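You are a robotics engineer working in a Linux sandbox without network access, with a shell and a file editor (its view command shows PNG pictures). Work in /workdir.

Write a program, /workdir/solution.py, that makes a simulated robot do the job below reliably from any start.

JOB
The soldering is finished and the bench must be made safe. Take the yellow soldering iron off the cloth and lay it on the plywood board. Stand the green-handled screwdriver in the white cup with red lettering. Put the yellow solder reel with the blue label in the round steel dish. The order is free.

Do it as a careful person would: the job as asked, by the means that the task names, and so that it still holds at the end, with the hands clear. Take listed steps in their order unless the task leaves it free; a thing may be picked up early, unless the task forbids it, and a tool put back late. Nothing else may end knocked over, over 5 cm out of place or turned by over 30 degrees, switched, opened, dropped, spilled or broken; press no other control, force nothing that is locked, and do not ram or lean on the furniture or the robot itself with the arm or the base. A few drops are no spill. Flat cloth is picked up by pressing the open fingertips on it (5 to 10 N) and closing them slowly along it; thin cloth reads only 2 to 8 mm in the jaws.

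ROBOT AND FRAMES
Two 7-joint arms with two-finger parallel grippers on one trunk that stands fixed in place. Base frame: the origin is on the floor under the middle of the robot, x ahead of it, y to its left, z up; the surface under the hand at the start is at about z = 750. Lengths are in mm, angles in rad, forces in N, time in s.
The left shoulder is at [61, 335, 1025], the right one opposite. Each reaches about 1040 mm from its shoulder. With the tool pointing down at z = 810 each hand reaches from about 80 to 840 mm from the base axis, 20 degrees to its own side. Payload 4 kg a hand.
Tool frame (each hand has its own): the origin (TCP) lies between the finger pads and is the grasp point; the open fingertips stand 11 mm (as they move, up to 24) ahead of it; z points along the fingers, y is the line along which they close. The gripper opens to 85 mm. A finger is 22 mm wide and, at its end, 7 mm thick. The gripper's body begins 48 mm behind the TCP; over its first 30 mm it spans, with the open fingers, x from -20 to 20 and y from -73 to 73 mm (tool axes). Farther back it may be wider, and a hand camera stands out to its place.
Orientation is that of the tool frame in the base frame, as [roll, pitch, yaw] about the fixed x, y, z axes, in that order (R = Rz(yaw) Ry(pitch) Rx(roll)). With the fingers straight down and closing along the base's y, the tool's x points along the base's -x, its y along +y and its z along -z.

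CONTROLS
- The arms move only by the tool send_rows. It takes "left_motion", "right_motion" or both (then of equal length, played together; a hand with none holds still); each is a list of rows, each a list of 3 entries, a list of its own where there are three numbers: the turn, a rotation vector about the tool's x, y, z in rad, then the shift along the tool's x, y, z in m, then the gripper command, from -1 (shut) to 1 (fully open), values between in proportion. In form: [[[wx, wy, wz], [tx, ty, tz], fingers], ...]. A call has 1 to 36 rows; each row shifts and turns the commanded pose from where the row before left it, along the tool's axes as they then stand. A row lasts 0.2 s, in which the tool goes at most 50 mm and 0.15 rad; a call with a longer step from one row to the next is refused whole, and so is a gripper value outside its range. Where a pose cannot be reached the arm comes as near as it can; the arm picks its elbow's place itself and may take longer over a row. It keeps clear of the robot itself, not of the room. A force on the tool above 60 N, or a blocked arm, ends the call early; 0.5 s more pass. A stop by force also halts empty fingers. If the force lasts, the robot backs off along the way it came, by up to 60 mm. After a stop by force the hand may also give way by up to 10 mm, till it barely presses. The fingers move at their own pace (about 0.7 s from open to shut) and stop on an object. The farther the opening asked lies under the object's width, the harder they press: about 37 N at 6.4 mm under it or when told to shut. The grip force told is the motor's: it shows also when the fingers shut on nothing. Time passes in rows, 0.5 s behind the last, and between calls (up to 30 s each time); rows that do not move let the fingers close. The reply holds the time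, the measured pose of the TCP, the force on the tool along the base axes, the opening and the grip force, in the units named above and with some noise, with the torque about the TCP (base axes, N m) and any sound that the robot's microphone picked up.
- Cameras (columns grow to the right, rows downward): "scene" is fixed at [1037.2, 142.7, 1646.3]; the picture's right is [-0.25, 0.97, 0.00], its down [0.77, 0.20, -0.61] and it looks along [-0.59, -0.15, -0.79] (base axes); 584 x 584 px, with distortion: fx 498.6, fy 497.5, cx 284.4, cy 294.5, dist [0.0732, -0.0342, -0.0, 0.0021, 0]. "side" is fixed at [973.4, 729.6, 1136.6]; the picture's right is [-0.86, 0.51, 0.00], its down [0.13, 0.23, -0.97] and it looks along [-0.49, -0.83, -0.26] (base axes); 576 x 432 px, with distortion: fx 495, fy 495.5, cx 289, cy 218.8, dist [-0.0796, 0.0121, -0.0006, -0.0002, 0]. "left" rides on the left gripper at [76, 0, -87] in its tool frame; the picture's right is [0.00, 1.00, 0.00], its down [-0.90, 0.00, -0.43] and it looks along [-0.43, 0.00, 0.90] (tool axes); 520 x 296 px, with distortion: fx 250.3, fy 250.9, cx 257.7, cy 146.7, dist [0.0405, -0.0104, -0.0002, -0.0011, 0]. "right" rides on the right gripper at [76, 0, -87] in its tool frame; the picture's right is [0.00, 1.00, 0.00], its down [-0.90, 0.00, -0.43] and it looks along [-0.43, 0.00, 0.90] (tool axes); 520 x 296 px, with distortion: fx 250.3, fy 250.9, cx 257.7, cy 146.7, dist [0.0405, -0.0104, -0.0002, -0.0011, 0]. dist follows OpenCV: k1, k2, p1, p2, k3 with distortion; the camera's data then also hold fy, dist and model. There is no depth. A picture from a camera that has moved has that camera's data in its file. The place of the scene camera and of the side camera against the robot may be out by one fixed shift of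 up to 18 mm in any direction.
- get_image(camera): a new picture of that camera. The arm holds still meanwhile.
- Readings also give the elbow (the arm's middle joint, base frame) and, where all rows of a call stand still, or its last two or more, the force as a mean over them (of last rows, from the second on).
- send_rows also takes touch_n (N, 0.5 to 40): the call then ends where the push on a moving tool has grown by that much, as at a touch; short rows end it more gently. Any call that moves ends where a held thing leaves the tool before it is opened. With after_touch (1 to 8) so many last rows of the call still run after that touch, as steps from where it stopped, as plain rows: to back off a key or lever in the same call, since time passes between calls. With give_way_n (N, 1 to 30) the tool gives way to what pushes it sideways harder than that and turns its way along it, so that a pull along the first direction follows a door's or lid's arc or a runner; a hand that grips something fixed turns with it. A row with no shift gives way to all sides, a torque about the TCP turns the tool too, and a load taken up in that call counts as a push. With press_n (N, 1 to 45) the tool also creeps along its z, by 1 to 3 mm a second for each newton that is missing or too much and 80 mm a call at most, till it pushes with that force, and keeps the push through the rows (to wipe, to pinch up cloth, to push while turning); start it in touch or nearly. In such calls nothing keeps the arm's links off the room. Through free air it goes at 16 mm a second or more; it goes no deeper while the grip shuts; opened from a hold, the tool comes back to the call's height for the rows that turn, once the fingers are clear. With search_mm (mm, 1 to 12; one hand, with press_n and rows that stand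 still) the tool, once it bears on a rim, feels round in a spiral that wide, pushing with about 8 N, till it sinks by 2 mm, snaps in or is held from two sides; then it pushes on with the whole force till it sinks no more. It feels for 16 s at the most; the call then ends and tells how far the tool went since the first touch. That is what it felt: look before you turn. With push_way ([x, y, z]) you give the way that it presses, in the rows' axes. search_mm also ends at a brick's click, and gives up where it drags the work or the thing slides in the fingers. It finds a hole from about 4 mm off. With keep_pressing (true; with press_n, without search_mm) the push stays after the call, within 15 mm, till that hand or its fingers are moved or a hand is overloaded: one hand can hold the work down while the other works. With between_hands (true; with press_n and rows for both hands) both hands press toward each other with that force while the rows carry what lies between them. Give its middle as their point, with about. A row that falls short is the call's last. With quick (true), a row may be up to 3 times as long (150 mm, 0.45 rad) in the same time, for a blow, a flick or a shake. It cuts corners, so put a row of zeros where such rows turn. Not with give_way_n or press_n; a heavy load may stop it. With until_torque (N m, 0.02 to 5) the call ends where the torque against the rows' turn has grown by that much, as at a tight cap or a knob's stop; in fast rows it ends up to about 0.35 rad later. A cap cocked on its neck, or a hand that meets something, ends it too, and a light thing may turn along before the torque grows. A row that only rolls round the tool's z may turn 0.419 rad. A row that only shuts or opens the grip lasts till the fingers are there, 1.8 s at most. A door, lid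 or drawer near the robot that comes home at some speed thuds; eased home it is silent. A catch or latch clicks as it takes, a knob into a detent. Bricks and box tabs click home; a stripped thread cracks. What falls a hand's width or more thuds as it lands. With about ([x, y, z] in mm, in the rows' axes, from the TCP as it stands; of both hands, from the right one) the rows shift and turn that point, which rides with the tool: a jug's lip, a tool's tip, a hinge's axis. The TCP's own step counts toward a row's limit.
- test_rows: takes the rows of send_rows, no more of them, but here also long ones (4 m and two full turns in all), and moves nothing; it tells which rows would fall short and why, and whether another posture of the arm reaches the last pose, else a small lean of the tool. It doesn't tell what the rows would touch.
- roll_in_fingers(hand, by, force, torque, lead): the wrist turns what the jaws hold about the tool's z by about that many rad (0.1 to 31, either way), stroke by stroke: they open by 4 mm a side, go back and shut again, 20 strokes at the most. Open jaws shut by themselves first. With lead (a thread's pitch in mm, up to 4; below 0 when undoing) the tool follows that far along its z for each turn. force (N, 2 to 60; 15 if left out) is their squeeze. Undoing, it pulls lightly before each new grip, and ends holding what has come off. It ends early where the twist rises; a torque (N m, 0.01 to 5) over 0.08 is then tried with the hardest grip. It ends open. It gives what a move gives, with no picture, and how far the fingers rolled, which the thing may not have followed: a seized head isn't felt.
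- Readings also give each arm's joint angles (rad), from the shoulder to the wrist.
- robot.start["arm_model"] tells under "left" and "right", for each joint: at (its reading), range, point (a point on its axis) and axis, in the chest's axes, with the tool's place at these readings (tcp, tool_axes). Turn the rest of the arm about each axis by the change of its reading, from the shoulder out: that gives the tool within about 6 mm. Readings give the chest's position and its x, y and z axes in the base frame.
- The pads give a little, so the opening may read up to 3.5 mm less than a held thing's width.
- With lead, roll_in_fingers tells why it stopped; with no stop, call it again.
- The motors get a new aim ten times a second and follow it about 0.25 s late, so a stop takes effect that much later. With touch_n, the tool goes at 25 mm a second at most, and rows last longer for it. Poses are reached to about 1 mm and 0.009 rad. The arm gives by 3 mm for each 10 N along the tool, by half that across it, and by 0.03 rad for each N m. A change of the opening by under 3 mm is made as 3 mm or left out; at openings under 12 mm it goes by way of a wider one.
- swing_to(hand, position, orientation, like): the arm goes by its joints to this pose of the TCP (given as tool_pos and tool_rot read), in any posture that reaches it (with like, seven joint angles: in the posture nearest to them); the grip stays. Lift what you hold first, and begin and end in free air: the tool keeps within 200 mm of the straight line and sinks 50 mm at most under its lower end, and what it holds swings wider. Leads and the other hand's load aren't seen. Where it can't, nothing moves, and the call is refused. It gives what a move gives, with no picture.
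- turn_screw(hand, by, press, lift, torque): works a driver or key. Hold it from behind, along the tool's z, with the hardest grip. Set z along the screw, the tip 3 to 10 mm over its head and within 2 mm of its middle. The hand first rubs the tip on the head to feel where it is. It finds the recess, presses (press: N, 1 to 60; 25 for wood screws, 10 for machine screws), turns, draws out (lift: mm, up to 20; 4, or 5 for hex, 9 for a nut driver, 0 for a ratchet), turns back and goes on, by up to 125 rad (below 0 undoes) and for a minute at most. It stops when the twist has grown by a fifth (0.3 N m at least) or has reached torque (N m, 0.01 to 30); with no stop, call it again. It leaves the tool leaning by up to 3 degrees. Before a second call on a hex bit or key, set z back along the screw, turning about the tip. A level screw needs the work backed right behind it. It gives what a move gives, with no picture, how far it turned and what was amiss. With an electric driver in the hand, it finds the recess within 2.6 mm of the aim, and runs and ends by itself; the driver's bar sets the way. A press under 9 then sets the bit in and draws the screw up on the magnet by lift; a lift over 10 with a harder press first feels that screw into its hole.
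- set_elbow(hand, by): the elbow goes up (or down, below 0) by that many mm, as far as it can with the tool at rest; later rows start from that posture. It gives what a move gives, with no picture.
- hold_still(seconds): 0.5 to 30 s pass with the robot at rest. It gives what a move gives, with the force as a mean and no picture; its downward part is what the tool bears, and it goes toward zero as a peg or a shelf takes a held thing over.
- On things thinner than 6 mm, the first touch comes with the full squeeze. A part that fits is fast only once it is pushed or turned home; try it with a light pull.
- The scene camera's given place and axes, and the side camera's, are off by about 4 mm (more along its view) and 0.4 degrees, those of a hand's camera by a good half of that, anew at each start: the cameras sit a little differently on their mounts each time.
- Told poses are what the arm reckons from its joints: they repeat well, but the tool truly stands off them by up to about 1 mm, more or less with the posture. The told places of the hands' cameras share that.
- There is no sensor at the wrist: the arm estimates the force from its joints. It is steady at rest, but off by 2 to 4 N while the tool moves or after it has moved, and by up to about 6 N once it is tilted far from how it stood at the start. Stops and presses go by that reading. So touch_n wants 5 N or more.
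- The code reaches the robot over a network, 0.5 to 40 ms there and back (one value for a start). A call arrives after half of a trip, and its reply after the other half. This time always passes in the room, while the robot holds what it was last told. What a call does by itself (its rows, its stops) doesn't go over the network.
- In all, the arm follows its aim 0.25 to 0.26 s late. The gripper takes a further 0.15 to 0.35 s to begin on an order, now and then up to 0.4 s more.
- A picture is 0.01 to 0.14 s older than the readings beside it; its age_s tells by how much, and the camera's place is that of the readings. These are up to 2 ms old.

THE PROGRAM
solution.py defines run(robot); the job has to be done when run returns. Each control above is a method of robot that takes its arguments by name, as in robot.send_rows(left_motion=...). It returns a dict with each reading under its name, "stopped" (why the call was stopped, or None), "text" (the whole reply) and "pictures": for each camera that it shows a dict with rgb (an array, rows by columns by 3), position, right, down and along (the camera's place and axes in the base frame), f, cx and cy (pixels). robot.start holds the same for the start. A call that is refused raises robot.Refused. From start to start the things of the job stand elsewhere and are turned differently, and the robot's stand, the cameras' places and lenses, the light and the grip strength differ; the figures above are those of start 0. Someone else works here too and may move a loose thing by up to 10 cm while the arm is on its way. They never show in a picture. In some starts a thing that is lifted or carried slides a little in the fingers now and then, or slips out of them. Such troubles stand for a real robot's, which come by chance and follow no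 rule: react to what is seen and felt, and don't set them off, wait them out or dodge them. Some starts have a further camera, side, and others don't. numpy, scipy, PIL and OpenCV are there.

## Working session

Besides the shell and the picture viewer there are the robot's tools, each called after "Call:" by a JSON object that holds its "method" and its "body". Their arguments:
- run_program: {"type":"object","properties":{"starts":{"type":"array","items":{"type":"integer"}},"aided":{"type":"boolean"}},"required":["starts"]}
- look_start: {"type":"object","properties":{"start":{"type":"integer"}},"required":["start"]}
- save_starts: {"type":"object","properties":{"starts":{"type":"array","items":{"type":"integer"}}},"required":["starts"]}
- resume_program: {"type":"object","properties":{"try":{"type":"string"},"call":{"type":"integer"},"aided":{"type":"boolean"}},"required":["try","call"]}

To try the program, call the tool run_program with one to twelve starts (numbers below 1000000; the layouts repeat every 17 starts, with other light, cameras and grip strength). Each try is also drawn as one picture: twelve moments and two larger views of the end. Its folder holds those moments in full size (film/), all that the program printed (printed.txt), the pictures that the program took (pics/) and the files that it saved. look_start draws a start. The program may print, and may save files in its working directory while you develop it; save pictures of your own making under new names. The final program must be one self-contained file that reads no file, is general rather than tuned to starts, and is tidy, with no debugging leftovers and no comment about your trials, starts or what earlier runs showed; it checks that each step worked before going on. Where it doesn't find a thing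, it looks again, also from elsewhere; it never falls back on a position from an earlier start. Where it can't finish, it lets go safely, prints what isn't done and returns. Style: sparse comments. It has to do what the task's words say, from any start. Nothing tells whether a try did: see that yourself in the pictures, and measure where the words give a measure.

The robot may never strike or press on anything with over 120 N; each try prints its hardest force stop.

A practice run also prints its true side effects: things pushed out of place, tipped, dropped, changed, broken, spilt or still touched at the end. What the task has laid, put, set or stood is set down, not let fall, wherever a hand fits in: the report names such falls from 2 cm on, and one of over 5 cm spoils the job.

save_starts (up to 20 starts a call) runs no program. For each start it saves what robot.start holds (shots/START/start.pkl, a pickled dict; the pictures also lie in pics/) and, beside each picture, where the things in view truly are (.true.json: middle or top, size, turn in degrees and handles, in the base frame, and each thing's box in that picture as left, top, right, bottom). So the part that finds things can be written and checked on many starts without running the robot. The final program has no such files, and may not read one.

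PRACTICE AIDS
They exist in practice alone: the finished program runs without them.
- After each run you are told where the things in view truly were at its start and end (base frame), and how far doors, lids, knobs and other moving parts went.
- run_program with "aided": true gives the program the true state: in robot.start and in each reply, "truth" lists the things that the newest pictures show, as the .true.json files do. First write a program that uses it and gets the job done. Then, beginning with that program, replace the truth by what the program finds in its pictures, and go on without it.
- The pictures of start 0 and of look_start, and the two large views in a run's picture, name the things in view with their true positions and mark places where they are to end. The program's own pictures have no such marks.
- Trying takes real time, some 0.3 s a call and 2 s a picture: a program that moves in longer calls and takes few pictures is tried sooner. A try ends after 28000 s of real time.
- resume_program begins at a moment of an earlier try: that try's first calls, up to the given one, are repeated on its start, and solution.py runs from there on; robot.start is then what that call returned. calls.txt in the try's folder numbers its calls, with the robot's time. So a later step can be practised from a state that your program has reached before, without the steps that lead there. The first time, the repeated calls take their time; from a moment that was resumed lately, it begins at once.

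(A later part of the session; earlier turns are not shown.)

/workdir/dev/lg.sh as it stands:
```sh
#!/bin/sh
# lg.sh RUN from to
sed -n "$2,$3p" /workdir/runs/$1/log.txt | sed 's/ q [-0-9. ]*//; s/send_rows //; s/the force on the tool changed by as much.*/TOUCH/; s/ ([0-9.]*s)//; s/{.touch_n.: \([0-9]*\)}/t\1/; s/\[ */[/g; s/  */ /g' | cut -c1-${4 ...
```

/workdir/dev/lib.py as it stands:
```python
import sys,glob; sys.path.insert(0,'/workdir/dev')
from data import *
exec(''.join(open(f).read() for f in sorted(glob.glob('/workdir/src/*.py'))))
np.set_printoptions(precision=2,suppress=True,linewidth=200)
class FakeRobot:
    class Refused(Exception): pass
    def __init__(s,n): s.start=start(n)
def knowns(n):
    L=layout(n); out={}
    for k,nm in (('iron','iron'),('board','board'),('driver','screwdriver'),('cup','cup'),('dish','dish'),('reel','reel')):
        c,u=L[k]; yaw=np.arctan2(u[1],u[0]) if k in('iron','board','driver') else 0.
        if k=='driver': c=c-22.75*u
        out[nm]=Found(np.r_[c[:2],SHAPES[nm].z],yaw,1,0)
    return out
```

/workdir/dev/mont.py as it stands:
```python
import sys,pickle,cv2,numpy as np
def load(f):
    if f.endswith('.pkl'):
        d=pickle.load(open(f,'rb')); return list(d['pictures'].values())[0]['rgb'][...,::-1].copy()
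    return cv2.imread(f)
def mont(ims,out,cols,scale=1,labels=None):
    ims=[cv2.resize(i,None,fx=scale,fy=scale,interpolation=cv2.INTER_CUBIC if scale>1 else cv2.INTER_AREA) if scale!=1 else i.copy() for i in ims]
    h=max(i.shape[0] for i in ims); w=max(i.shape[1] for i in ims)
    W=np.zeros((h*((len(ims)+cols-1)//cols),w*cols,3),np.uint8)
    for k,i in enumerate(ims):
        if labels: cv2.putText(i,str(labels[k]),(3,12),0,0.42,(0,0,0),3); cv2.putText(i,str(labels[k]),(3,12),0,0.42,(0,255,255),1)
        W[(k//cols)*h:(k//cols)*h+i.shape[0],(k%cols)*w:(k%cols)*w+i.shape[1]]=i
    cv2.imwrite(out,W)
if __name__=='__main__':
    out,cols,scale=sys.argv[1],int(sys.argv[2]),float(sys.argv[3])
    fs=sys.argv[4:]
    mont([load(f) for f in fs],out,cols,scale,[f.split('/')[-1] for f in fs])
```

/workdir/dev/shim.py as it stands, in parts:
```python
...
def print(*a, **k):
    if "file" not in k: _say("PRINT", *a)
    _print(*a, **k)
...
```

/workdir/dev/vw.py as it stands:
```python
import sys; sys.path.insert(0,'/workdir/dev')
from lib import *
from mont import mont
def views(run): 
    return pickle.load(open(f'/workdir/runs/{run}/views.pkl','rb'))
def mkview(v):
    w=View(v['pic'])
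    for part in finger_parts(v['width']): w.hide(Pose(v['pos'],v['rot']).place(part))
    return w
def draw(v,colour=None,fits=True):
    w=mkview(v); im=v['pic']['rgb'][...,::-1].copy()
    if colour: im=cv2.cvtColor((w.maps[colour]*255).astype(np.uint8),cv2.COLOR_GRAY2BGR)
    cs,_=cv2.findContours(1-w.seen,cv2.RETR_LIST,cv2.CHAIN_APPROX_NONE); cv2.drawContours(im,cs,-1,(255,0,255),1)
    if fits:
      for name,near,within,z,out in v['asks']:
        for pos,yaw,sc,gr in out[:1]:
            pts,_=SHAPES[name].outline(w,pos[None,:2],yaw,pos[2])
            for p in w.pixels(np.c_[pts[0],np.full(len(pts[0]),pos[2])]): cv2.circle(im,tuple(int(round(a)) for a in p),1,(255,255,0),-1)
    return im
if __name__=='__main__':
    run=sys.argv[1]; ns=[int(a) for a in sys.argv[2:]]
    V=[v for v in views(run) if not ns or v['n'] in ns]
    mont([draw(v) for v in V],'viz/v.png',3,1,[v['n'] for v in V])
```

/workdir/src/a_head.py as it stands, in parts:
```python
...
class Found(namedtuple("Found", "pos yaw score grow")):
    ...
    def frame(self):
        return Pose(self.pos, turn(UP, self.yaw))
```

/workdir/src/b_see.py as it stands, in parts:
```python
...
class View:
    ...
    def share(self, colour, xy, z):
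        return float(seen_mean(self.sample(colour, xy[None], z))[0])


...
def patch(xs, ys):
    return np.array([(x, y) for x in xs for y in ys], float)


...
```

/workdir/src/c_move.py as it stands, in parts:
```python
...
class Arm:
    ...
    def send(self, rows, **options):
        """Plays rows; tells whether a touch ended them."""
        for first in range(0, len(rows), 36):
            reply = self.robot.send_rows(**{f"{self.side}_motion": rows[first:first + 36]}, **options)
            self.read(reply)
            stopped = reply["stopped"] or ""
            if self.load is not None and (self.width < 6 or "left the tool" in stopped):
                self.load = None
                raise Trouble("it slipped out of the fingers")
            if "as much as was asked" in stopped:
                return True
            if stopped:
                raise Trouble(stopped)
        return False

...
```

```bash
cd /workdir && awk '/== put_reel/{f=1} f' runs/014_start7/log.txt > /tmp/l7.txt; sed 's/ q [-0-9. ]*//; s/send_rows //; s/the force on the tool changed by as much.*/TOUCH/; s/ ([0-9.]*s)//; s/{.touch_n.: \([0-9]*\)}/t\1/; s/\[ */[/g; s/  */ /g' /tmp/l7.txt | cut -c1-150 | head -130
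```

```text
 128.9 == put_reel
 128.9 see fixed dish [351. 143.1]@0 s0.87 g-1.1 [732.2 52.6]@-0 s0.59 g-0.7 [298.4 411.7]@-0 s0.56 g-2.9
 128.9 see 4 dish [354.7 140.2]@-0 s0.98 g-0.1 [298.9 411.7]@0 s0.53 g1.5 [755.3 381. ]@-0 s0.46 g-3.5
 128.9 see 5 dish [543.1 -375.2]@-0 s0.55 g1.8 [512.3 -566.2]@0 s0.53 g0.9 [800.1 -172.1]@0 s0.52 g-0.1
 134.1 #64 left 11 [333. 151.6 932.1] F [1.4 1.7 2.4] w 85.1
 134.1 see 65 dish [357.8 140.3]@0 s0.91 g0.7
 134.1 see fixed reel [380. 235.7]@0 s0.76 g-1.8 [759.6 -59.1]@0 s0.26 g-0.5 [869.9 -227.5]@0 s0.21 g-0.6
 134.1 see 4 reel [383.1 233.9]@0 s0.53 g-2.4
 134.1 see 5 reel
 136.7 #66 left 5 [360. 247.6 943.3] F [0.3 -0.9 0.9] w 85.1
 136.7 see 67 reel [386.8 233.6]@0 s0.88 g-0.7
 138.2 #68 left 1 [360.2 247.6 965.1] F [-1.2 0.2 0. ] w 85.1
 142.4 #69 swing_to left 0 [329.4 479.6 1110.2] F [1.7 1.2 1.7] w 85.1
 147.6 #70 right 23 [385.4 234. 893.2] F [0. 1. -1.2] w 85.1
 148.7 #71 right 1 [385.6 233.9 893.2] F [0. 0.7 -1.1] w 75.9
 148.7 see 72 reel [382.5 236.3]@0 s0.91 g-0.5
 152.1 #73 right 14 t8 [382.6 236.6 828.5] F [0.3 0.6 -1.7] w 76.3
 152.1 #74 TRUE reel[400, 293, 763]@-125t0
 152.1 see 74 reel [410.3 286.8]@0 s0.90 g-0.2
 152.1 PRINT put_reel: the reel has moved
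 152.1 == back_off
 154.2 #75 right 8 [382.4 236.2 927.5] F [0.1 1.3 -0.5] w 75.9
 154.2 == -> back_off 
 154.2 == -> put_reel 
 154.2 == put_reel
 155.2 #76 right 2 [382. 235.5 965.4] F [0.7 1.6 -0.5] w 76.3
 159.3 #77 swing_to right 0 [329.5 -480.1 1110.2] F [0.1 1.6 -1.6] w 76.3
 162.0 #78 left 10 [411.2 263.3 943.3] F [-0.3 1.4 0.8] w 85.1
 162.0 see 79 reel [411.5 285.3]@0 s0.88 g-0.7
 163.3 #80 left 1 [411.7 263.5 966.2] F [-0.4 0.2 0.4] w 85.1
 166.2 #81 swing_to left 0 [329.4 480.5 1110.2] F [0.7 -0.1 1.6] w 85.1
 171.3 #82 right 22 [388.2 285.1 892.1] F [-0.2 0.4 -2.2] w 76.3
 172.1 #83 right 1 [388.2 285.1 892.4] F [-0.2 0.5 -2.1] w 76.3
 172.1 see 84 reel [413.7 287.7]@0 s0.93 g-0.4
 175.4 #85 right 14 t8 [401.7 288.4 829.6] F [1.4 1.2 -2.1] w 75.9
 175.4 see 86 reel [414. 287.8]@0 s0.90 g-0.2
 176.6 #87 right 3 t8 [405.5 287.4 815.2] F [-0.3 0.9 -1.9] w 75.9
 178.5 #88 right 7 t8 [410. 288.2 785.2] F [0.8 -0.1 -1.4] w 76.3
 178.5 see 89 reel [413.3 287.5]@0 s0.92 g-0.1
 180.4 #90 right 1 [410.1 288.7 786. ] F [0. 0.9 -1.4] w 51.7
 181.9 #91 right 5 [410.2 288.3 821.1] F [-0.2 -0.6 -3. ] w 51.7
 184.9 #92 right 12 [285.7 140. 825.7] F [-2.4 0.9 -2.4] w 51.7
 184.9 #93 TRUE reel[274, 147, 803]@-120t1
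 184.9 see 93 dish [356.5 144.4]@0 s0.97 g0.2
 185.9 #94 right 2 [305.1 144.6 818.9] F [-0.9 0.5 -2.6] w 51.3
 185.9 #95 TRUE reel[294, 151, 789]@-118t4
 185.9 see 95 dish [356.7 144.2]@0 s0.85 g0.2
 185.9 see 95 reel [311.3 147.1]@0 s0.94 g-1.9
 187.5 #96 right 5 [350.3 142.3 811.5] F [-0.5 0.6 -2.9] w 51.3
 189.4 #97 right 15 t6 [350.7 142.7 797.8] F [-0.8 1. 0.3] w 51.3stopped in row 7 (right hand): TOUCH
 189.4 PRINT put_reel: the load came down on something
 189.4 == back_off
 192.5 #98 right 13 [409.3 288.4 865.9] F [-0.9 -0.5 -1.7] w 51.3
 198.4 #99 right 36 t6 [409.3 289.4 796.2] F [0.7 0.3 0.5] w 51.3stopped in row 27 (right hand): TOUCH
 199.7 #100 right 1 [409.3 289.4 796.1] F [0.7 0.6 0. ] w 61.6
 201.8 #101 right 8 [391.7 289. 895.2] F [-1.3 1.2 -1.6] w 61.6
 201.8 == -> back_off 
 201.8 == -> put_reel 
 201.8 == reel_is_in_dish
 201.8 == -> reel_is_in_dish False
 201.8 == put_reel
 203.0 #102 right 3 [392.4 288.1 963.4] F [0.9 0.2 -1.3] w 61.6
 207.6 #103 swing_to right 0 [329.6 -480.3 1110.6] F [-0.8 0.2 -0.8] w 61.6
 210.1 #104 left 10 [412.6 264.2 942.7] F [-1.2 2.8 1.2] w 85.1
 210.1 #105 TRUE reel[399, 297, 763]@-114t0 dish[353, 142, 757]@-171t0
 210.1 see 105 reel [411.7 290.9]@0 s0.87 g-0.8
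 211.5 #106 left 1 [412.9 264.3 966. ] F [0.5 0.5 0.1] w 85.1
 214.4 #107 swing_to left 0 [330.2 480.1 1110.5] F [0.4 0. -0.4] w 85.1
 219.5 #108 right 23 [390.4 285.2 892.1] F [0.8 0.2 -0.9] w 61.6
 220.7 #109 right 1 [390.3 285.1 891.9] F [1.3 0.3 -1.1] w 76.3
 220.7 see 110 reel [413.2 293.4]@0 s0.90 g-0.4
 223.8 #111 right 13 t8 [402.7 291.2 829.4] F [-0.1 0.9 -0.9] w 76.3
 223.8 see 112 reel [413.3 293.3]@0 s0.89 g-0.2
 225.0 #113 right 3 t8 [404.5 290.9 816.6] F [0.2 1.2 -0.9] w 76.3
 226.9 #114 right 7 t8 [410.2 292.9 784.8] F [-1.2 0.7 -0.8] w 76.3
 226.9 see 115 reel [413. 293.3]@0 s0.89 g-0.0
 229.0 #116 right 1 [410.1 292.1 784.5] F [-1. 2.1 -1. ] w 51.7
 230.5 #117 right 5 [409.5 292.1 820.1] F [-0.5 0. -2.7] w 51.7
 232.7 #118 right 12 [330.7 199.3 821.2] F [0. -0.8 -0.9] w 40.5stopped in row 8 (right hand): the held thing left the tool; the commanded pose is now
 232.7 PRINT put_reel: it slipped out of the fingers
 232.7 == back_off
 234.0 #119 right 1 [330.7 199.4 821.1] F [-0.2 -0.8 -0.7] w 50.4
 236.1 #120 right 8 [313.5 197.3 919.9] F [0.3 1.4 -0.2] w 50.4
 236.1 == -> back_off 
 236.1 == -> put_reel 
 236.1 == reel_is_in_dish
 237.3 #121 right 1 [313.6 197.3 919.7] F [0.3 1.3 -0.1] w 85.1
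 238.8 #122 right 5 [332.2 144.7 932.1] F [0. 1.4 -0.8] w 85.1
 238.8 #123 TRUE reel[351, 222, 763]@-110t0
 238.8 see 123 reel [367.6 219.5]@0 s0.89 g-0.7
 240.2 #124 right 4 [344. 218.7 943.8] F [0. 1.9 -1.1] w 85.1
 240.2 see 125 reel [367.4 219.5]@0 s0.90 g-0.6
 240.2 see 125 dish [355.3 145.8]@0 s1.00 g0.6
 240.2 == -> reel_is_in_dish False
 240.2 == put_reel
 241.5 #126 right 3 [309.8 200.3 943.5] F [-0.2 1.6 -1.1] w 85.1
 241.5 see 127 reel [367.6 219.7]@0 s0.86 g-0.6
 245.3 #128 right 13 [367.1 220.1 892.8] F [0.7 0.3 -1. ] w 85.1
 246.9 #129 set_elbow right 0 {'by': 32.75491396319717} [367.9 220. 893.6] F [0.7 1. -1.5] w 85.1
 247.8 #130 right 1 [367.9 220. 893.6] F [0.6 1. -1.6] w 76.3
 247.8 see 131 reel [363. 218.1]@0 s0.89 g-0.5
 251.2 #132 right 14 t8 [363. 218.4 827.2] F [0.1 1.7 -1. ] w 76.3
 251.2 see 133 reel [363. 217.8]@0 s0.88 g-0.3
 252.4 #134 right 3 t8 [363.3 218. 814.9] F [0.6 0.7 -1.4] w 76.3
 254.3 #135 right 7 t8 [363.1 217.6 782.5] F [1.4 0.1 -1.4] w 76.3
 254.3 see 136 reel [362.8 217.8]@0 s0.87 g-0.2
 256.0 #137 right 1 [362.3 217.6 783.1] F [0.7 0.4 -1.2] w 51.7
 257.5 #138 right 5 [362.9 217.6 818.4] F [-0.3 1. -2.7] w 51.7
 260.0 #139 right 10 [336.7 77.7 822.5] F [-0.2 1.2 -1.8] w 51.7
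 260.0 #140 TRUE reel[322, 83, 803]@-110t0
 260.0 see 140 dish [350.7 143.5]@0 s0.75 g0.3
 261.0 #141 right 2 [338.5 97.6 815.9] F [0.1 0.9 -1.9] w 51.7
 261.0 #142 TRUE reel[324, 103, 796]@-110t0
 261.0 see 142 dish [350.8 143.6]@0 s0.98 g0.2
 261.0 see 142 reel [334.9 98.5]@0 s0.83 g-0.1
 262.6 #143 right 5 [355.1 142. 807.4] F [0.1 1.7 -2.3] w 51.7
 265.6 #144 right 15 t6 [355.1 143. 788.3] F [-0.3 1.3 -1.7] w 51.7stopped in row 13 (right hand): TOUCH
 266.8 #145 right 1 [355.1 143. 788.3] F [-0.2 1.5 -2.3] w 64.5
 268.9 #146 right 8 [355.4 142. 888.3] F [-1.1 1. -1.3] w 64.5
 268.9 == -> put_reel 
 268.9 == reel_is_in_dish
 270.0 #147 right 1 [355.3 142.2 888.4] F [-1. 1. -1.5] w 85.1
 271.5 #148 right 5 [350.8 119.4 931.3] F [-0.2 -0.2 -1.7] w 85.1
 271.5 #149 TRUE reel[340, 148, 768]@-110t0 dish[354, 143, 757]@-171t0
 271.5 see 149 reel [351.2 142.3]@0 s0.90 g-0.1
 271.5 see 149 dish [351.7 146.2]@0 s0.13 g-1.0
 271.5 == -> reel_is_in_dish True
 271.5 == stand_screwdriver
 273.9 #150 right 9 [391.7 -135.5 1022.8] F [-0.3 1.4 -1. ] w 85.1
 273.9 see 151 cup [388.8 -112.8]@0 s0.98 g0.8
```

```bash
cd /workdir && sed -n 222,262p runs/014_start7/log.txt | sed 's/send_rows //; s/the force on the tool changed by as much.*/TOUCH/; s/ ([0-9.]*s)//; s/{.touch_n.: \([0-9]*\)}/t\1/; s/\[ */[/g; s/  */ /g' | cut -c1-170; grep -n "PRINT\|TRUE screw\|w 1[0-9]\.[0-9] q.*left the\|w [0-9]\.[0-9] q" runs/014_start12/log.txt | sed 's/ q [-0-9. ]*//' | cut -c1-150
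```

```text
 276.3 see 153 screwdriver [301.2 -205. ]@-150 s1.00 g-0.3
 277.3 #154 right 2 [310.5 -232.8 965.3] F [0. 0.6 -1.8] w 85.1 q -0.03 0.03 -0.41 2.12 0.01 1.00 1.18 
 284.5 #155 swing_to right 0 [330.1 -480.5 1110.4] F [0.7 2. -1.3] w 85.1 q -0.43 -0.01 0.08 1.67 -0.00 1.49 -1.06 
 292.2 #156 left 36 [300. -205.2 884.6] F [2.3 1.1 0.6] w 85.1 q 0.77 0.95 -0.86 1.17 0.69 1.31 1.04 
 293.9 #157 set_elbow left 0 {'by': 43.93925709605537} [300.2 -205.1 885. ] F [2.4 0.8 0.3] w 85.1 q 0.95 0.83 -0.40 1.18 0.31 1.19 1.26 
 295.2 #158 left 1 [300.2 -205.1 885. ] F [2.3 0.6 0.2] w 36.1 q 0.95 0.83 -0.40 1.18 0.31 1.19 1.26 
 295.2 see 159 screwdriver [305.1 -206. ]@-150 s0.99 g-0.3
 298.6 #160 left 14 t8 [305. -205.2 818.5] F [1.1 0.7 2.7] w 36.1 q 0.95 0.92 -0.38 1.24 0.35 1.05 1.24 
 298.6 see 161 screwdriver [306.3 -205.8]@-150 s0.99 g-0.3
 299.8 #162 left 3 t8 [306.7 -206.2 806.7] F [0.5 -0.1 2.8] w 36.1 q 0.95 0.93 -0.37 1.26 0.35 1.01 1.24 
 304.2 #163 left 21 t6 [306.5 -205.4 772.5] F [1.2 1. 3.1] w 36.1 q 0.96 0.98 -0.36 1.27 0.37 0.96 1.23 stopped in row 20 (left hand): TOUCH
 305.6 #165 left 1 [306.3 -205.3 773.6] F [-0.1 1.9 4.9] w 14.1 q 0.96 0.98 -0.36 1.27 0.37 0.96 1.23 
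 307.1 #166 left 5 [306.5 -205.6 807.9] F [0.9 3. -0.1] w 14.1 q 0.95 0.93 -0.38 1.25 0.35 1.03 1.24 
 308.8 #167 left 6 [336.3 -265.7 803.5] F [0. 2.8 0.2] w 14.1 q 0.98 1.09 -0.41 0.91 0.39 1.20 1.46 
 312.6 #168 left 20 t6 [336. -265.4 773.4] F [-0.1 2.4 2.2] w 14.1 q 0.99 1.13 -0.41 0.91 0.40 1.17 1.46 stopped in row 16 (left hand): TOUCH
 313.7 #169 left 1 [336. -265.4 773.3] F [-0.1 2. 1.8] w 28.4 q 0.99 1.13 -0.41 0.91 0.40 1.17 1.46 
 315.8 #170 left 8 [336.5 -266.3 874.1] F [0.1 -0.2 0.1] w 28.4 q 0.99 1.03 -0.43 0.80 0.37 1.37 1.49 
 317.5 #171 left 1 [336.6 -266.4 874. ] F [0.2 -0.1 0.4] w 85.1 q 0.99 1.03 -0.43 0.80 0.37 1.37 1.49 
 319.8 #172 left 9 [408.5 -101.3 1024.3] F [0.2 1.5 1.5] w 85.1 q 0.68 0.65 -0.45 1.06 0.28 1.48 1.54 
 319.8 #173 TRUE screwdriver[312, -274, 756]@-162t9
 319.8 see 173 cup [391. -115.3]@-0 s0.93 g1.4
 322.0 #174 left 7 [356.2 -253.7 923.6] F [0.4 1. 2.4] w 85.1 q 0.98 0.99 -0.40 0.72 0.34 1.48 1.38 
 322.0 see 175 screwdriver [335.5 -268.2]@-162 s0.99 g-0.4
 323.2 #176 left 2 [356.8 -253.8 965.9] F [-1.5 -0.8 1.1] w 85.1 q 0.99 0.97 -0.40 0.60 0.33 1.60 1.40 
 323.2 PRINT stand_screwdriver: the place is out of reach
 323.2 == back_off
 323.2 == -> back_off 
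 323.2 == -> stand_screwdriver 
 323.2 == screwdriver_is_in_cup
 323.2 == -> screwdriver_is_in_cup False
 323.2 == stand_screwdriver
 325.2 #177 left 7 [412.2 -102.9 1022.2] F [0.1 -1.2 0. ] w 85.1 q 0.67 0.67 -0.46 1.04 0.28 1.49 1.55 
 325.2 see 178 cup [390.9 -115.2]@0 s0.91 g1.3
 327.4 #179 left 7 [355.5 -256.6 924.1] F [-1.4 0.2 0.2] w 85.1 q 0.98 0.99 -0.41 0.70 0.34 1.49 1.38 
 327.4 see 180 screwdriver [335.4 -268.2]@-162 s0.99 g-0.4
 333.5 #181 left 26 [335.3 -267.4 886.5] F [-0.1 0.3 1.7] w 85.1 q 1.18 0.98 0.12 0.79 -0.11 1.37 -1.40 
 334.8 #182 left 1 [335.2 -267.3 886.6] F [-0.4 0.2 1.4] w 36.1 q 1.18 0.98 0.12 0.79 -0.11 1.37 -1.40 
 334.8 see 183 screwdriver [334.8 -265.5]@-161 s1.00 g-0.4
 338.2 #184 left 14 t8 [335.1 -266.5 818.7] F [1. 1.1 2.4] w 36.1 q 1.18 1.04 0.13 0.89 -0.11 1.22 -1.42 
 338.2 see 185 screwdriver [333.8 -265.6]@-161 s1.00 g-0.4
 339.4 #186 left 3 t8 [333.3 -265.4 807.1] F [-0.4 0.6 2.3] w 36.1 q 1.19 1.05 0.12 0.91 -0.12 1.19 -1.42 
74: 109.7 PRINT put_reel: the reel has moved
94: 130.9 PRINT put_reel: it slipped out of the fingers
163: 219.4 #114 TRUE screwdriver[434, -168, 756]@-140t9
176: 247.0 #127 send_rows left 36  [ 412.4 -102.   938.4] F [-0.5 -1.5 -3.7] w 0.0stopped in row 25 (left hand): the held thing left the tool; the com
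177: 247.0 PRINT stand_screwdriver: it slipped out of the fingers
184: 250.2 #130 TRUE screwdriver[336, 6, 756]@55t95
214: 316.5 #158 send_rows right 5  [321.6 -10.2 810. ] F [ 1.2  0.3 -3. ] w 0.0stopped in row 5 (right hand): the held thing left the tool; the comman
215: 316.5 PRINT stand_screwdriver: it slipped out of the fingers
222: 319.8 #161 TRUE screwdriver[334, 14, 756]@55t45
256: 389.1 #193 TRUE screwdriver[378, 35, 756]@-41t63
268: 407.0 #205 send_rows right 5  [345.9  64.9 807. ] F [-0.6 -0.3 -2.2] w 0.0stopped in row 5 (right hand): the held thing left the tool; the comman
269: 407.0 PRINT stand_screwdriver: it slipped out of the fingers
280: 414.1 #210 TRUE screwdriver[380, 35, 756]@-43t66
293: 434.0 #223 send_rows right 24  [348.6  64.6 865.7] F [ 0.8 -0.1 -2.5] w 0.0stopped in row 7 (right hand): the held thing left the tool; the comma
294: 434.0 PRINT stand_screwdriver: it slipped out of the fingers
305: 441.1 #228 TRUE screwdriver[366, 49, 756]@-43t48
318: 460.4 #241 send_rows right 24  [336.3  80.2 847.7] F [ 1.  -1.4 -3.7] w 0.0stopped in row 5 (right hand): the held thing left the tool; the comma
319: 460.4 PRINT stand_screwdriver: it slipped out of the fingers
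330: 467.9 #246 TRUE screwdriver[349, 68, 756]@-43t49
344: 493.1 #260 TRUE screwdriver[347, -138, 937]@-50t85
348: 494.8 #262 TRUE screwdriver[296, -86, 937]@-51t84
352: 498.7 #264 TRUE screwdriver[296, -86, 866]@-50t85
361: 507.7 #269 TRUE screwdriver[294, -85, 808]@-47t82
369: 513.1 PRINT All three things are in their places.
```

```bash
cd /workdir && for d in runs/01[0-4]_*; do echo "$(basename $d) slips: $(grep 'PRINT.*slipped' $d/log.txt | sed 's/.*PRINT //; s/:.*//' | tr '\n' ' ')"; done; sed -n 163,178p runs/014_start12/log.txt | sed 's/ q [-0-9. ]*//; s/send_rows //; s/the force on the tool changed by as much.*/TOUCH/; s/ ([0-9.]*s)//; s/{.touch_n.: \([0-9]*\)}/t\1/; s/\[ */[/g; s/  */ /g' | cut -c1-130; for r in "208 215" "262 269" "287 294" "312 319" "336 345"; do dev/lg.sh 014_start12 $r 110; echo; done; grep -n "^ *1[25][67]" runs/014_start12/calls.txt | cut -c1-400 | head
```

```text
010_start0 slips: stand_screwdriver 
010_start3 slips: stand_screwdriver stand_screwdriver stand_screwdriver 
011_start1 slips: 
011_start10 slips: 
011_start11 slips: 
011_start12 slips: 
011_start13 slips: 
011_start2 slips: 
011_start4 slips: 
011_start5 slips: 
011_start6 slips: 
011_start7 slips: 
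011_start8 slips: 
011_start9 slips: 
012_start7 slips: 
013_start7 slips: 
014_start12 slips: put_reel stand_screwdriver stand_screwdriver stand_screwdriver stand_screwdriver stand_screwdriver 
014_start13 slips: 
014_start14 slips: 
014_start15 slips: 
014_start16 slips: 
014_start5 slips: 
014_start7 slips: put_reel 
014_start8 slips: 
 219.4 #114 TRUE screwdriver[434, -168, 756]@-140t9
 219.4 see 114 cup [310.2 -97.6]@0 s0.98 g0.6
 221.5 #115 left 7 [427.2 -167.6 924.1] F [0.1 -0.6 0.7] w 85.3
 221.5 see 116 screwdriver [452.3 -150. ]@-141 s0.98 g-0.4
 228.4 #117 left 31 [510.8 -103.5 872.2] F [0.3 0.3 0.1] w 85.3
 229.7 #118 left 1 [510.9 -103.5 872.6] F [0.4 0.7 0. ] w 35.9
 229.7 see 119 screwdriver [453.3 -153.9]@-141 s1.00 g-0.4
 233.2 #120 left 14 t8 [485.8 -127. 815.7] F [1.3 0.5 -0.1] w 35.9
 233.2 see 121 screwdriver [454.2 -154.1]@-140 s1.00 g-0.3
 234.4 #122 left 3 t8 [482. -132.2 804.4] F [-0.5 -0.5 -1.5] w 35.9
 238.9 #123 left 20 t6 [468.1 -143.2 773.7] F [-0.3 1.2 -1. ] w 36.3stopped in row 19 (left hand): TOUCH
 240.1 #125 left 1 [468.1 -142.9 774.7] F [-0.1 -0.1 1.7] w 14.1
 241.7 #126 left 5 [468.5 -143.2 808.6] F [-1. -1.4 -2. ] w 14.1
 247.0 #127 left 36 [412.4 -102. 938.4] F [-0.5 -1.5 -3.7] w 0.0stopped in row 25 (left hand): the held thing left the tool; the c
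 247.0 PRINT stand_screwdriver: it slipped out of the fingers
 247.0 == back_off
 304.7 see 151 screwdriver [319.4 -14.8]@57 s1.00 g0.1
 308.1 #152 right 14 t8 [331. 3.7 819.6] F [-0.1 1.9 -2.5] w 36.3
 308.1 see 153 screwdriver [318.6 -16.2]@56 s0.99 g-0.1
 309.4 #154 right 3 t8 [327.8 -2.2 807.3] F [-0.1 1.6 -2.4] w 36.3
 313.5 #155 right 20 t6 [321.5 -11.2 775. ] F [1.8 0.6 -0.6] w 36.3stopped in row 18 (right hand): TOUCH
 314.9 #157 right 1 [321.9 -9.5 776.3] F [0.9 1.5 1.6] w 14.1
 316.5 #158 right 5 [321.6 -10.2 810. ] F [1.2 0.3 -3. ] w 0.0stopped in row 5 (right hand): the held thing le
 316.5 PRINT stand_screwdriver: it slipped out of the fingers

 395.5 see 198 screwdriver [361.1 50.9]@-41 s1.00 g-0.3
 398.9 #199 right 14 t8 [330. 78.8 815.8] F [0.4 0.7 -1.3] w 35.9
 398.9 see 200 screwdriver [360.9 51.3]@-41 s1.00 g-0.3
 400.2 #201 right 3 t8 [333.4 75.7 805.1] F [-0.8 1.5 -2.7] w 35.9
 404.2 #202 right 21 t6 [346.5 64. 775.2] F [0.2 0.5 -0.5] w 35.9stopped in row 17 (right hand): TOUCH
 405.6 #204 right 1 [346.2 64.6 776.4] F [0.2 0.1 1.3] w 14.5
 407.0 #205 right 5 [345.9 64.9 807. ] F [-0.6 -0.3 -2.2] w 0.0stopped in row 5 (right hand): the held thing l
 407.0 PRINT stand_screwdriver: it slipped out of the fingers

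 423.9 #216 right 14 t8 [333. 80.6 816.6] F [0.6 0.5 -1.8] w 36.3
 423.9 see 217 screwdriver [363.1 51.2]@-42 s1.00 g-0.3
 425.1 #218 right 3 t8 [336.1 75.5 804.8] F [0. 1.6 -2.5] w 36.3
 429.4 #219 right 21 t6 [348.8 63.9 775.2] F [-1.6 -0.3 -2.5] w 36.3stopped in row 18 (right hand): TOUCH
 430.8 #221 right 1 [348.4 64. 776.4] F [-2.1 -0.6 -0.5] w 14.5
 432.3 #222 right 5 [348.7 64.3 810.5] F [-0.3 0. -3.6] w 14.5
 434.0 #223 right 24 [348.6 64.6 865.7] F [0.8 -0.1 -2.5] w 0.0stopped in row 7 (right hand): the held thing l
 434.0 PRINT stand_screwdriver: it slipped out of the fingers

 450.4 #234 right 14 t8 [319. 94.7 815.5] F [-0.3 -0.3 -2.4] w 36.3
 450.4 see 235 screwdriver [349.4 66.1]@-43 s1.00 g-0.3
 451.7 #236 right 3 t8 [323.6 90.8 804.8] F [-0.9 0.8 -2. ] w 36.3
 456.1 #237 right 21 t6 [336.1 79.3 775.2] F [0.1 -0.3 -2.1] w 36.3stopped in row 20 (right hand): TOUCH
 457.6 #239 right 1 [335.8 79.6 776.7] F [-0.6 -0.7 0.2] w 14.1
 459.1 #240 right 5 [335.7 79.4 811.1] F [0.8 -1.7 -3.4] w 14.1
 460.4 #241 right 24 [336.3 80.2 847.7] F [1. -1.4 -3.7] w 0.0stopped in row 5 (right hand): the held thing le
 460.4 PRINT stand_screwdriver: it slipped out of the fingers

 475.6 see 251 screwdriver [332.8 85. ]@-43 s0.99 g-0.4
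 479.1 #252 right 14 t8 [302.5 113.9 815.8] F [-0.8 1.1 -1.7] w 35.9
 479.1 see 253 screwdriver [332.5 85.3]@-43 s1.00 g-0.4
 480.3 #254 right 3 t8 [305.7 109.6 804.2] F [-0.9 -0.1 -2.8] w 35.9
 484.6 #255 right 20 t6 [319.1 98.4 775.3] F [-1.2 -0.1 -1.5] w 35.9stopped in row 18 (right hand): TOUCH
 486.0 #257 right 1 [319.2 98.6 776.6] F [-1.4 0.2 0. ] w 14.1
 487.5 #258 right 5 [318.8 98.5 811.1] F [-0.8 0.5 -3.3] w 14.1
 493.1 #259 right 25 [355.2 -145.8 982.7] F [-1.9 2. 0.1] w 14.1
 493.1 #260 TRUE screwdriver[347, -138, 937]@-50t85
 493.1 inhand 260 droop 2 [25.6 0.1 39. ] [26.2 0.6 39.1]

126:126 241.7 s send_rows
127:127 247.0 s send_rows
156:156 313.6 s get_image
157:157 314.9 s send_rowsgrep: runs/012_start7/log.txt: No such file or directory
grep: runs/013_start7/log.txt: No such file or directory
```

```bash
cd /workdir && grep -n "PRINT\|== [a-z]\|w 1[0-9]\.[0-9] q" runs/011_start12/log.txt | sed 's/ q [-0-9. ]*//; s/send_rows //' | cut -c1-130 | head -60; grep -n "PRINT" runs/010_start3/log.txt runs/010_start0/log.txt runs/011_start7/log.txt; diff <(sed -n '/def tilted_grasp/,/^def upright/p' runs/011_start12/solution.py) <(sed -n '/def tilted_grasp/,/^def upright/p' runs/014_start12/solution.py)
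```

```text
1:   0.0 == survey
6:  22.1 == locate cup
13:  27.2 == lay_iron
33:  53.4 PRINT lay_iron: the iron has moved
34:  53.4 == back_off
38:  55.8 == lay_iron
52:  78.2 PRINT lay_iron: the iron has moved
53:  78.2 == back_off
57:  80.6 == lay_iron
71: 103.2 PRINT lay_iron: the iron has moved
72: 103.2 == back_off
76: 105.7 == lay_iron
90: 128.1 PRINT lay_iron: the iron has moved
91: 128.1 == back_off
95: 130.5 == lay_iron
109: 152.5 PRINT lay_iron: the iron has moved
110: 152.5 == back_off
114: 154.9 == lay_iron
128: 177.4 PRINT lay_iron: the iron has moved
129: 177.4 == back_off
133: 180.1 == lay_iron
147: 202.8 PRINT lay_iron: the iron has moved
148: 202.8 == back_off
152: 205.3 == lay_iron
166: 228.5 PRINT lay_iron: the iron has moved
167: 228.5 == back_off
171: 231.0 == lay_iron
185: 254.6 PRINT lay_iron: the iron has moved
186: 254.6 == back_off
190: 257.1 == lay_iron
204: 278.6 PRINT lay_iron: the iron has moved
205: 278.6 == back_off
209: 281.2 == put_reel
221: 291.8 PRINT put_reel: no arm has a clear way to it
222: 291.8 == back_off
225: 291.8 == put_reel
228: 293.1 PRINT put_reel: no arm has a clear way to it
229: 293.1 == back_off
232: 293.1 == put_reel
235: 294.4 PRINT put_reel: no arm has a clear way to it
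236: 294.4 == back_off
239: 294.4 == put_reel
242: 295.8 PRINT put_reel: no arm has a clear way to it
243: 295.8 == back_off
246: 295.8 == put_reel
249: 297.1 PRINT put_reel: no arm has a clear way to it
250: 297.1 == back_off
253: 297.1 == put_reel
256: 298.4 PRINT put_reel: no arm has a clear way to it
257: 298.4 == back_off
260: 298.4 == put_reel
263: 299.9 PRINT put_reel: no arm has a clear way to it
264: 299.9 == back_off
267: 299.9 == put_reel
270: 301.2 PRINT put_reel: no arm has a clear way to it
271: 301.2 == back_off
274: 301.2 == put_reel
277: 302.6 PRINT put_reel: no arm has a clear way to it
278: 302.6 == back_off
281: 302.6 == put_reel
runs/010_start3/log.txt:134: 194.2 PRINT stand_screwdriver: it slipped out of the fingers
runs/010_start3/log.txt:179: 268.6 PRINT stand_screwdriver: the hand met something on its way
runs/010_start3/log.txt:208: 313.4 PRINT stand_screwdriver: it slipped out of the fingers
runs/010_start3/log.txt:246: 383.6 PRINT stand_screwdriver: it slipped out of the fingers
runs/010_start3/log.txt:297: 440.8 PRINT All three things are in their places.
runs/010_start0/log.txt:73: 112.8 PRINT put_reel: stopped in row 6 (right hand): the held thing left the tool; the commanded pose is now the measured one
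runs/010_start0/log.txt:135: 174.2 PRINT stand_screwdriver: it slipped out of the fingers
runs/010_start0/log.txt:183: 229.8 PRINT All three things are in their places.
runs/011_start7/log.txt:80: 139.2 PRINT lay_iron: nothing took the load
runs/011_start7/log.txt:109: 174.5 PRINT lay_iron: the iron has moved
runs/011_start7/log.txt:128: 198.5 PRINT lay_iron: the iron has moved
runs/011_start7/log.txt:147: 222.5 PRINT lay_iron: the iron has moved
runs/011_start7/log.txt:291: 401.0 PRINT All three things are in their places.
```

```bash
cd /workdir && sed -n '284,400p' runs/011_start12/log.txt | grep "PRINT\|== [a-z]\|w 1[0-9]\.[0-9] q\|inhand" | sed 's/ q [-0-9. ]*//; s/send_rows //' | cut -c1-110; for d in runs/01[014]_*; do echo "$(basename $d): grasps $(grep -c 'send_rows [a-z]* 1  .* w 1[345]\.[0-9] q' $d/log.txt) droops $(grep inhand $d/log.txt | sed 's/.*droop \([0-9]*\).*/\1/' | tr '\n' ' ') | $(grep -c 'left the tool\|slipped' $d/printed.txt)"; done
```

```text
 304.0 PRINT put_reel: no arm has a clear way to it
 304.0 == back_off
 304.0 == stand_screwdriver
 323.4 PRINT stand_screwdriver: the screwdriver has moved
 323.4 == back_off
 325.6 == stand_screwdriver
 343.9 PRINT stand_screwdriver: the screwdriver has moved
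 343.9 == back_off
 346.1 == stand_screwdriver
 365.0 PRINT stand_screwdriver: the screwdriver has moved
 365.0 == back_off
 367.2 == stand_screwdriver
 387.1 PRINT stand_screwdriver: the screwdriver has moved
 387.1 == back_off
 389.3 == stand_screwdriver
 407.8 PRINT stand_screwdriver: the screwdriver has moved
 407.8 == back_off
 410.0 == stand_screwdriver
 428.3 PRINT stand_screwdriver: the screwdriver has moved
010_start0: grasps 2 droops  | 2
010_start3: grasps 6 droops  | 3
011_start1: grasps 2 droops 0 3 0  | 0
011_start10: grasps 2 droops 5 8 7  | 0
011_start11: grasps 2 droops 1 1 2  | 0
011_start12: grasps 0 droops  | 0
011_start13: grasps 3 droops 1 1 3 1  | 0
011_start2: grasps 2 droops 2 3 1  | 0
011_start4: grasps 2 droops 2 1 3  | 0
011_start5: grasps 1 droops 2 2 0  | 0
011_start6: grasps 2 droops 2 1 3  | 1
011_start7: grasps 2 droops 2 1 0  | 0
011_start8: grasps 12 droops  | 0
011_start9: grasps 1 droops 1 2 4  | 0
014_start12: grasps 8 droops 2 0 3  | 6
014_start13: grasps 2 droops 1 0 1  | 0
014_start14: grasps 1 droops 4 6 7  | 0
014_start15: grasps 1 droops 2 1 4  | 2
014_start16: grasps 2 droops 1 0 2  | 0
014_start5: grasps 1 droops 1 0 1  | 0
014_start7: grasps 3 droops 4 5 1  | 1
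014_start8: grasps 1 droops 4 1 3  | 0
```

```bash
cd /workdir && for n in 14 16 5 8; do N=$(grep -n "inhand" runs/014_start$n/log.txt | tail -1 | cut -d: -f1); dev/lg.sh 014_start$n $((N-2)) $((N+11)) 140; echo; done
```

```text
 157.8 #81 right 14 t8 [251.2 -121.5 915.7] F [1. -1.3 0.4] w 13.9
 157.8 #82 TRUE screwdriver[248, -119, 868]@-31t75
 157.8 inhand 82 droop 7 [25.1 -0.1 42.5] [28.8 -0.7 38.2]
 157.8 see 82 cup [261.7 -125.8]@0 s0.68 g1.1
 159.8 #83 right 6 t8 [251.7 -119.7 886.1] F [1. -1.1 0.2] w 13.9
 164.1 #84 right 22 t6 [250.2 -119.1 854.3] F [1. -0.5 0.2] w 13.9stopped in row 19 (right hand): TOUCH
 165.2 #85 right 1 [250.5 -118.7 854.3] F [0.8 -0.4 0.6] w 20.8
 167.4 #86 right 8 [307.8 -151.1 929.9] F [-0.4 -1.7 0.1] w 20.8
 167.4 == -> stand_screwdriver 
 167.4 == screwdriver_is_in_cup
 167.4 #87 TRUE screwdriver[265, -121, 795]@-30t48
 167.4 see 87 cup [259.8 -124.2]@-0 s0.59 g0.4
 167.4 == -> screwdriver_is_in_cup True
 167.4 == park

 210.9 #105 right 14 t8 [406.2 -97.5 913.2] F [-0.8 1.2 2.7] w 14.0
 210.9 #106 TRUE screwdriver[413, -106, 868]@113t81
 210.9 inhand 106 droop 2 [26.7 0.1 40.6] [26.8 1.6 38. ]
 210.9 see 106 cup [400.1 -86.9]@0 s0.95 g-1.1
 212.8 #107 right 6 t8 [405.6 -96.4 885.5] F [0.4 0.5 2.8] w 14.0
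 217.1 #108 right 23 t6 [404.9 -96.7 854.3] F [-1. 1.8 2.6] w 14.0stopped in row 19 (right hand): TOUCH
 218.8 #109 right 1 [404.9 -96.7 854.3] F [-1.1 1.8 2. ] w 20.7
 220.9 #110 right 8 [369.4 -33.7 924.2] F [-1.3 0.5 1.6] w 20.7
 220.9 == -> stand_screwdriver 
 220.9 == screwdriver_is_in_cup
 220.9 #111 TRUE screwdriver[402, -89, 794]@120t49
 220.9 see 111 cup [400. -87.8]@0 s0.89 g-0.3
 220.9 == -> screwdriver_is_in_cup True
 220.9 == park

 187.1 #86 right 14 t8 [261.7 -24.6 910.7] F [0. 1.8 1.2] w 14.4
 187.1 #87 TRUE screwdriver[252, -18, 866]@-24t80
 187.1 inhand 87 droop 1 [25.2 -0. 37.8] [25.4 -0.9 38.6]
 187.1 see 87 cup [272.2 -31.9]@0 s0.65 g-0.5
 189.0 #88 right 6 t8 [262.4 -27. 882.3] F [0. 1.8 1.9] w 14.4
 193.0 #89 right 23 t6 [262. -26. 853.6] F [0.9 0.7 1.9] w 14.4stopped in row 17 (right hand): TOUCH
 194.1 #90 right 1 [262. -26. 853.6] F [0.7 1.1 1.6] w 21.4
 196.2 #91 right 8 [326.1 -62.9 921.9] F [-0.3 2. 1.2] w 21.4
 196.2 == -> stand_screwdriver 
 196.2 == screwdriver_is_in_cup
 196.2 #92 TRUE screwdriver[249, -18, 808]@-25t76
 196.2 see 92 cup [270.9 -30.6]@0 s0.50 g0.1
 196.2 == -> screwdriver_is_in_cup True
 196.2 == park

 170.1 #82 right 14 t8 [330.4 -124.1 912.7] F [-0.1 -0.7 0. ] w 14.4
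 170.1 #83 TRUE screwdriver[338, -134, 867]@103t82
 170.1 inhand 83 droop 3 [27.2 0. 36. ] [26.6 1.8 39.1]
 170.1 see 83 cup [325.8 -114.8]@0 s0.93 g1.2
 172.2 #84 right 7 t8 [330.9 -123.3 881.5] F [0.4 0.2 -0.7] w 14.4
 175.7 #85 right 22 t6 [331.1 -124. 854.8] F [0.6 -1.4 1.1] w 14.4stopped in row 15 (right hand): TOUCH
 176.8 #86 right 1 [331.1 -124. 854.9] F [0.3 -1.7 0.8] w 20.7
 179.0 #87 right 8 [291.9 -56.3 917.5] F [0.7 -1.4 -0.5] w 20.7
 179.0 == -> stand_screwdriver 
 179.0 == screwdriver_is_in_cup
 179.0 #88 TRUE screwdriver[340, -141, 809]@98t80
 179.0 see 88 cup [328.3 -119.7]@0 s0.72 g1.4
 179.0 == -> screwdriver_is_in_cup True
 179.0 == park
```

```bash
cd /workdir && cat > solution.py <<'E'
import numpy as np
def run(robot):
    def show(tag):
        r=robot.get_image(camera="right")
        print(tag,[(np.round(t['centre'],1).tolist(),t['yaw'],t['tilt']) for t in r['truth'] if t['name']=='green screwdriver'])
    Z=[0,0,0]
    show('held')
    r=robot.send_rows(right_motion=[[Z,Z,20.9/42.5-1]]); show('opened')
    robot.hold_still(seconds=2); show('wait')
    for k in range(4):
        r=robot.send_rows(right_motion=[[Z,[0,0,-0.0075],20.9/42.5-1]]); show(f'back{k}')
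E
sed -n 82,88p runs/014_start14/calls.txt
```

```text
82 157.9 s get_image
83 159.8 s send_rows
84 164.1 s send_rows
85 165.2 s send_rows
86 167.4 s send_rows
87 167.5 s get_image
88 168.5 s send_rows
```

Call:
{"method": "resume_program", "body": {"try": "014_start14", "call": 84, "aided": true}}

```text
start 14: the program ran to its end; ended at 171 s after 13 calls; force stops 0; side effects: none; picture: runs/015_start14/film.png
truly, at the start (base frame, mm): soldering iron middle [804.0, 115.0, 762.0], turned 90.0 degrees; plywood work board middle [644.0, 30.0, 761.0], turned 90.0 degrees; green screwdriver middle [442.0, -189.0, 756.0], turned -83.0 degrees; white tool cup middle [263.0, -123.0, 803.0], turned 94.0 degrees; solder reel middle [279.0, 174.0, 763.0], turned 160.0 degrees; steel parts dish middle [413.0, 225.0, 757.0], turned -103.0 degrees; red screwdriver middle [525.0, 225.0, 756.0], turned 160.0 degrees; red glue box middle [625.0, 410.0, 810.0], turned 95.0 degrees; black board brush middle [505.0, 65.0, 758.0], turned 87.0 degrees; red tool kit box middle [640.0, 402.0, 771.0], turned 84.0 degrees; small green sensor board middle [722.0, 111.0, 757.0], turned 100.0 degrees; white usb cable middle [674.0, 440.0, 754.0]; dark phone mid-frame middle [300.0, 450.0, 753.0], turned 90.0 degrees; opened white phone middle [728.0, 84.0, 753.0], turned 86.0 degrees; white charger middle [754.0, 388.0, 762.0], turned 180.0 degrees; phone battery middle [726.0, 56.0, 754.0], turned 87.0 degrees
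truly, at the end (base frame, mm): soldering iron middle [643.0, 41.0, 778.0], turned 89.0 degrees; plywood work board middle [644.0, 30.0, 761.0], turned 90.0 degrees; green screwdriver middle [265.0, -120.0, 795.0], turned -25.0 degrees; white tool cup middle [263.0, -123.0, 803.0], turned 94.0 degrees; solder reel middle [419.0, 238.0, 768.0], turned 159.0 degrees; steel parts dish middle [414.0, 224.0, 757.0], turned -103.0 degrees; flux tin middle [330.0, -350.0, 760.0], turned 90.0 degrees; steel tweezers middle [514.0, -110.0, 754.0], turned 93.0 degrees; tweezers leg middle [520.0, -120.0, 754.0], turned to -0.0 degrees (shut 0.0, open 5.0); black board brush middle [505.0, 65.0, 758.0], turned 87.0 degrees; dark phone mid-frame middle [300.0, 450.0, 753.0], turned 90.0 degrees; pale phone mid-frame middle [540.0, -330.0, 753.0], turned 95.0 degrees; red glue box middle [625.0, 410.0, 810.0], turned 95.0 degrees
truly, parts that move: tweezers leg turns from 0 (shut) to 5 (open) degrees: -0 at the start, -0 to -0 on the way, -0 at the end
held [([248.0, -118.0, 807.0], -30.0, 73)]
opened [([265.0, -120.0, 795.0], -25.0, 51)]
wait [([265.0, -120.0, 795.0], -25.0, 51)]
back0 [([265.0, -120.0, 795.0], -25.0, 51)]
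back1 [([265.0, -120.0, 795.0], -25.0, 51)]
back2 [([265.0, -120.0, 795.0], -25.0, 51)]
back3 [([265.0, -120.0, 795.0], -25.0, 51)]
```

```bash
cd /workdir && python3 - <<'E'
import sys; sys.path.insert(0,'dev')
from vw import *
for r in sorted(glob.glob('runs/014*/views.pkl')):
    r=r.split('/')[1]; n=int(r.split('start')[1]); b=knowns(n)['board']
    for v in views(r):
        if any(a[0]=='board' for a in v['asks']) and v['width']<40:
            w=mkview(v); out=[]
            for sh in ([0,0],[50,0],[-50,0],[90,0],[0,90],[0,-90]):
                places=patch(range(-100,101,20),(-36,-18,0,18,36))
                out.append(w.share('brown',b.pos[:2]+sh+places@b.frame.rot[:2,:2].T,b.pos[2]))
            print(r,v['n'],np.round(out,2))
E
```

```text
014_start12 28 [0.63 0.33 0.43 0.22 0.43 0.26]
014_start13 32 [0.58 0.34 0.42 0.22 0.33 0.19]
014_start14 28 [0.49 0.26 0.52 0.04 0.36 0.3 ]
014_start15 48 [0.74 0.17 0.64 0.   0.58 0.47]
014_start15 77 [0.66 0.07 0.51 0.03 0.5  0.5 ]
014_start15 145 [0.69 0.23 0.52 0.06 0.5  0.5 ]
014_start16 32 [0.62 0.19 0.6  0.01 0.49 0.6 ]
014_start5 28 [0.56 0.2  0.57 0.17 0.35 0.27]
014_start7 27 [0.64 0.17 0.49 0.08 0.53 0.45]
014_start7 56 [0.49 0.21 0.35 0.21 0.41 0.58]
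014_start8 28 [0.49 0.32 0.49 0.04 0.35 0.26]
```

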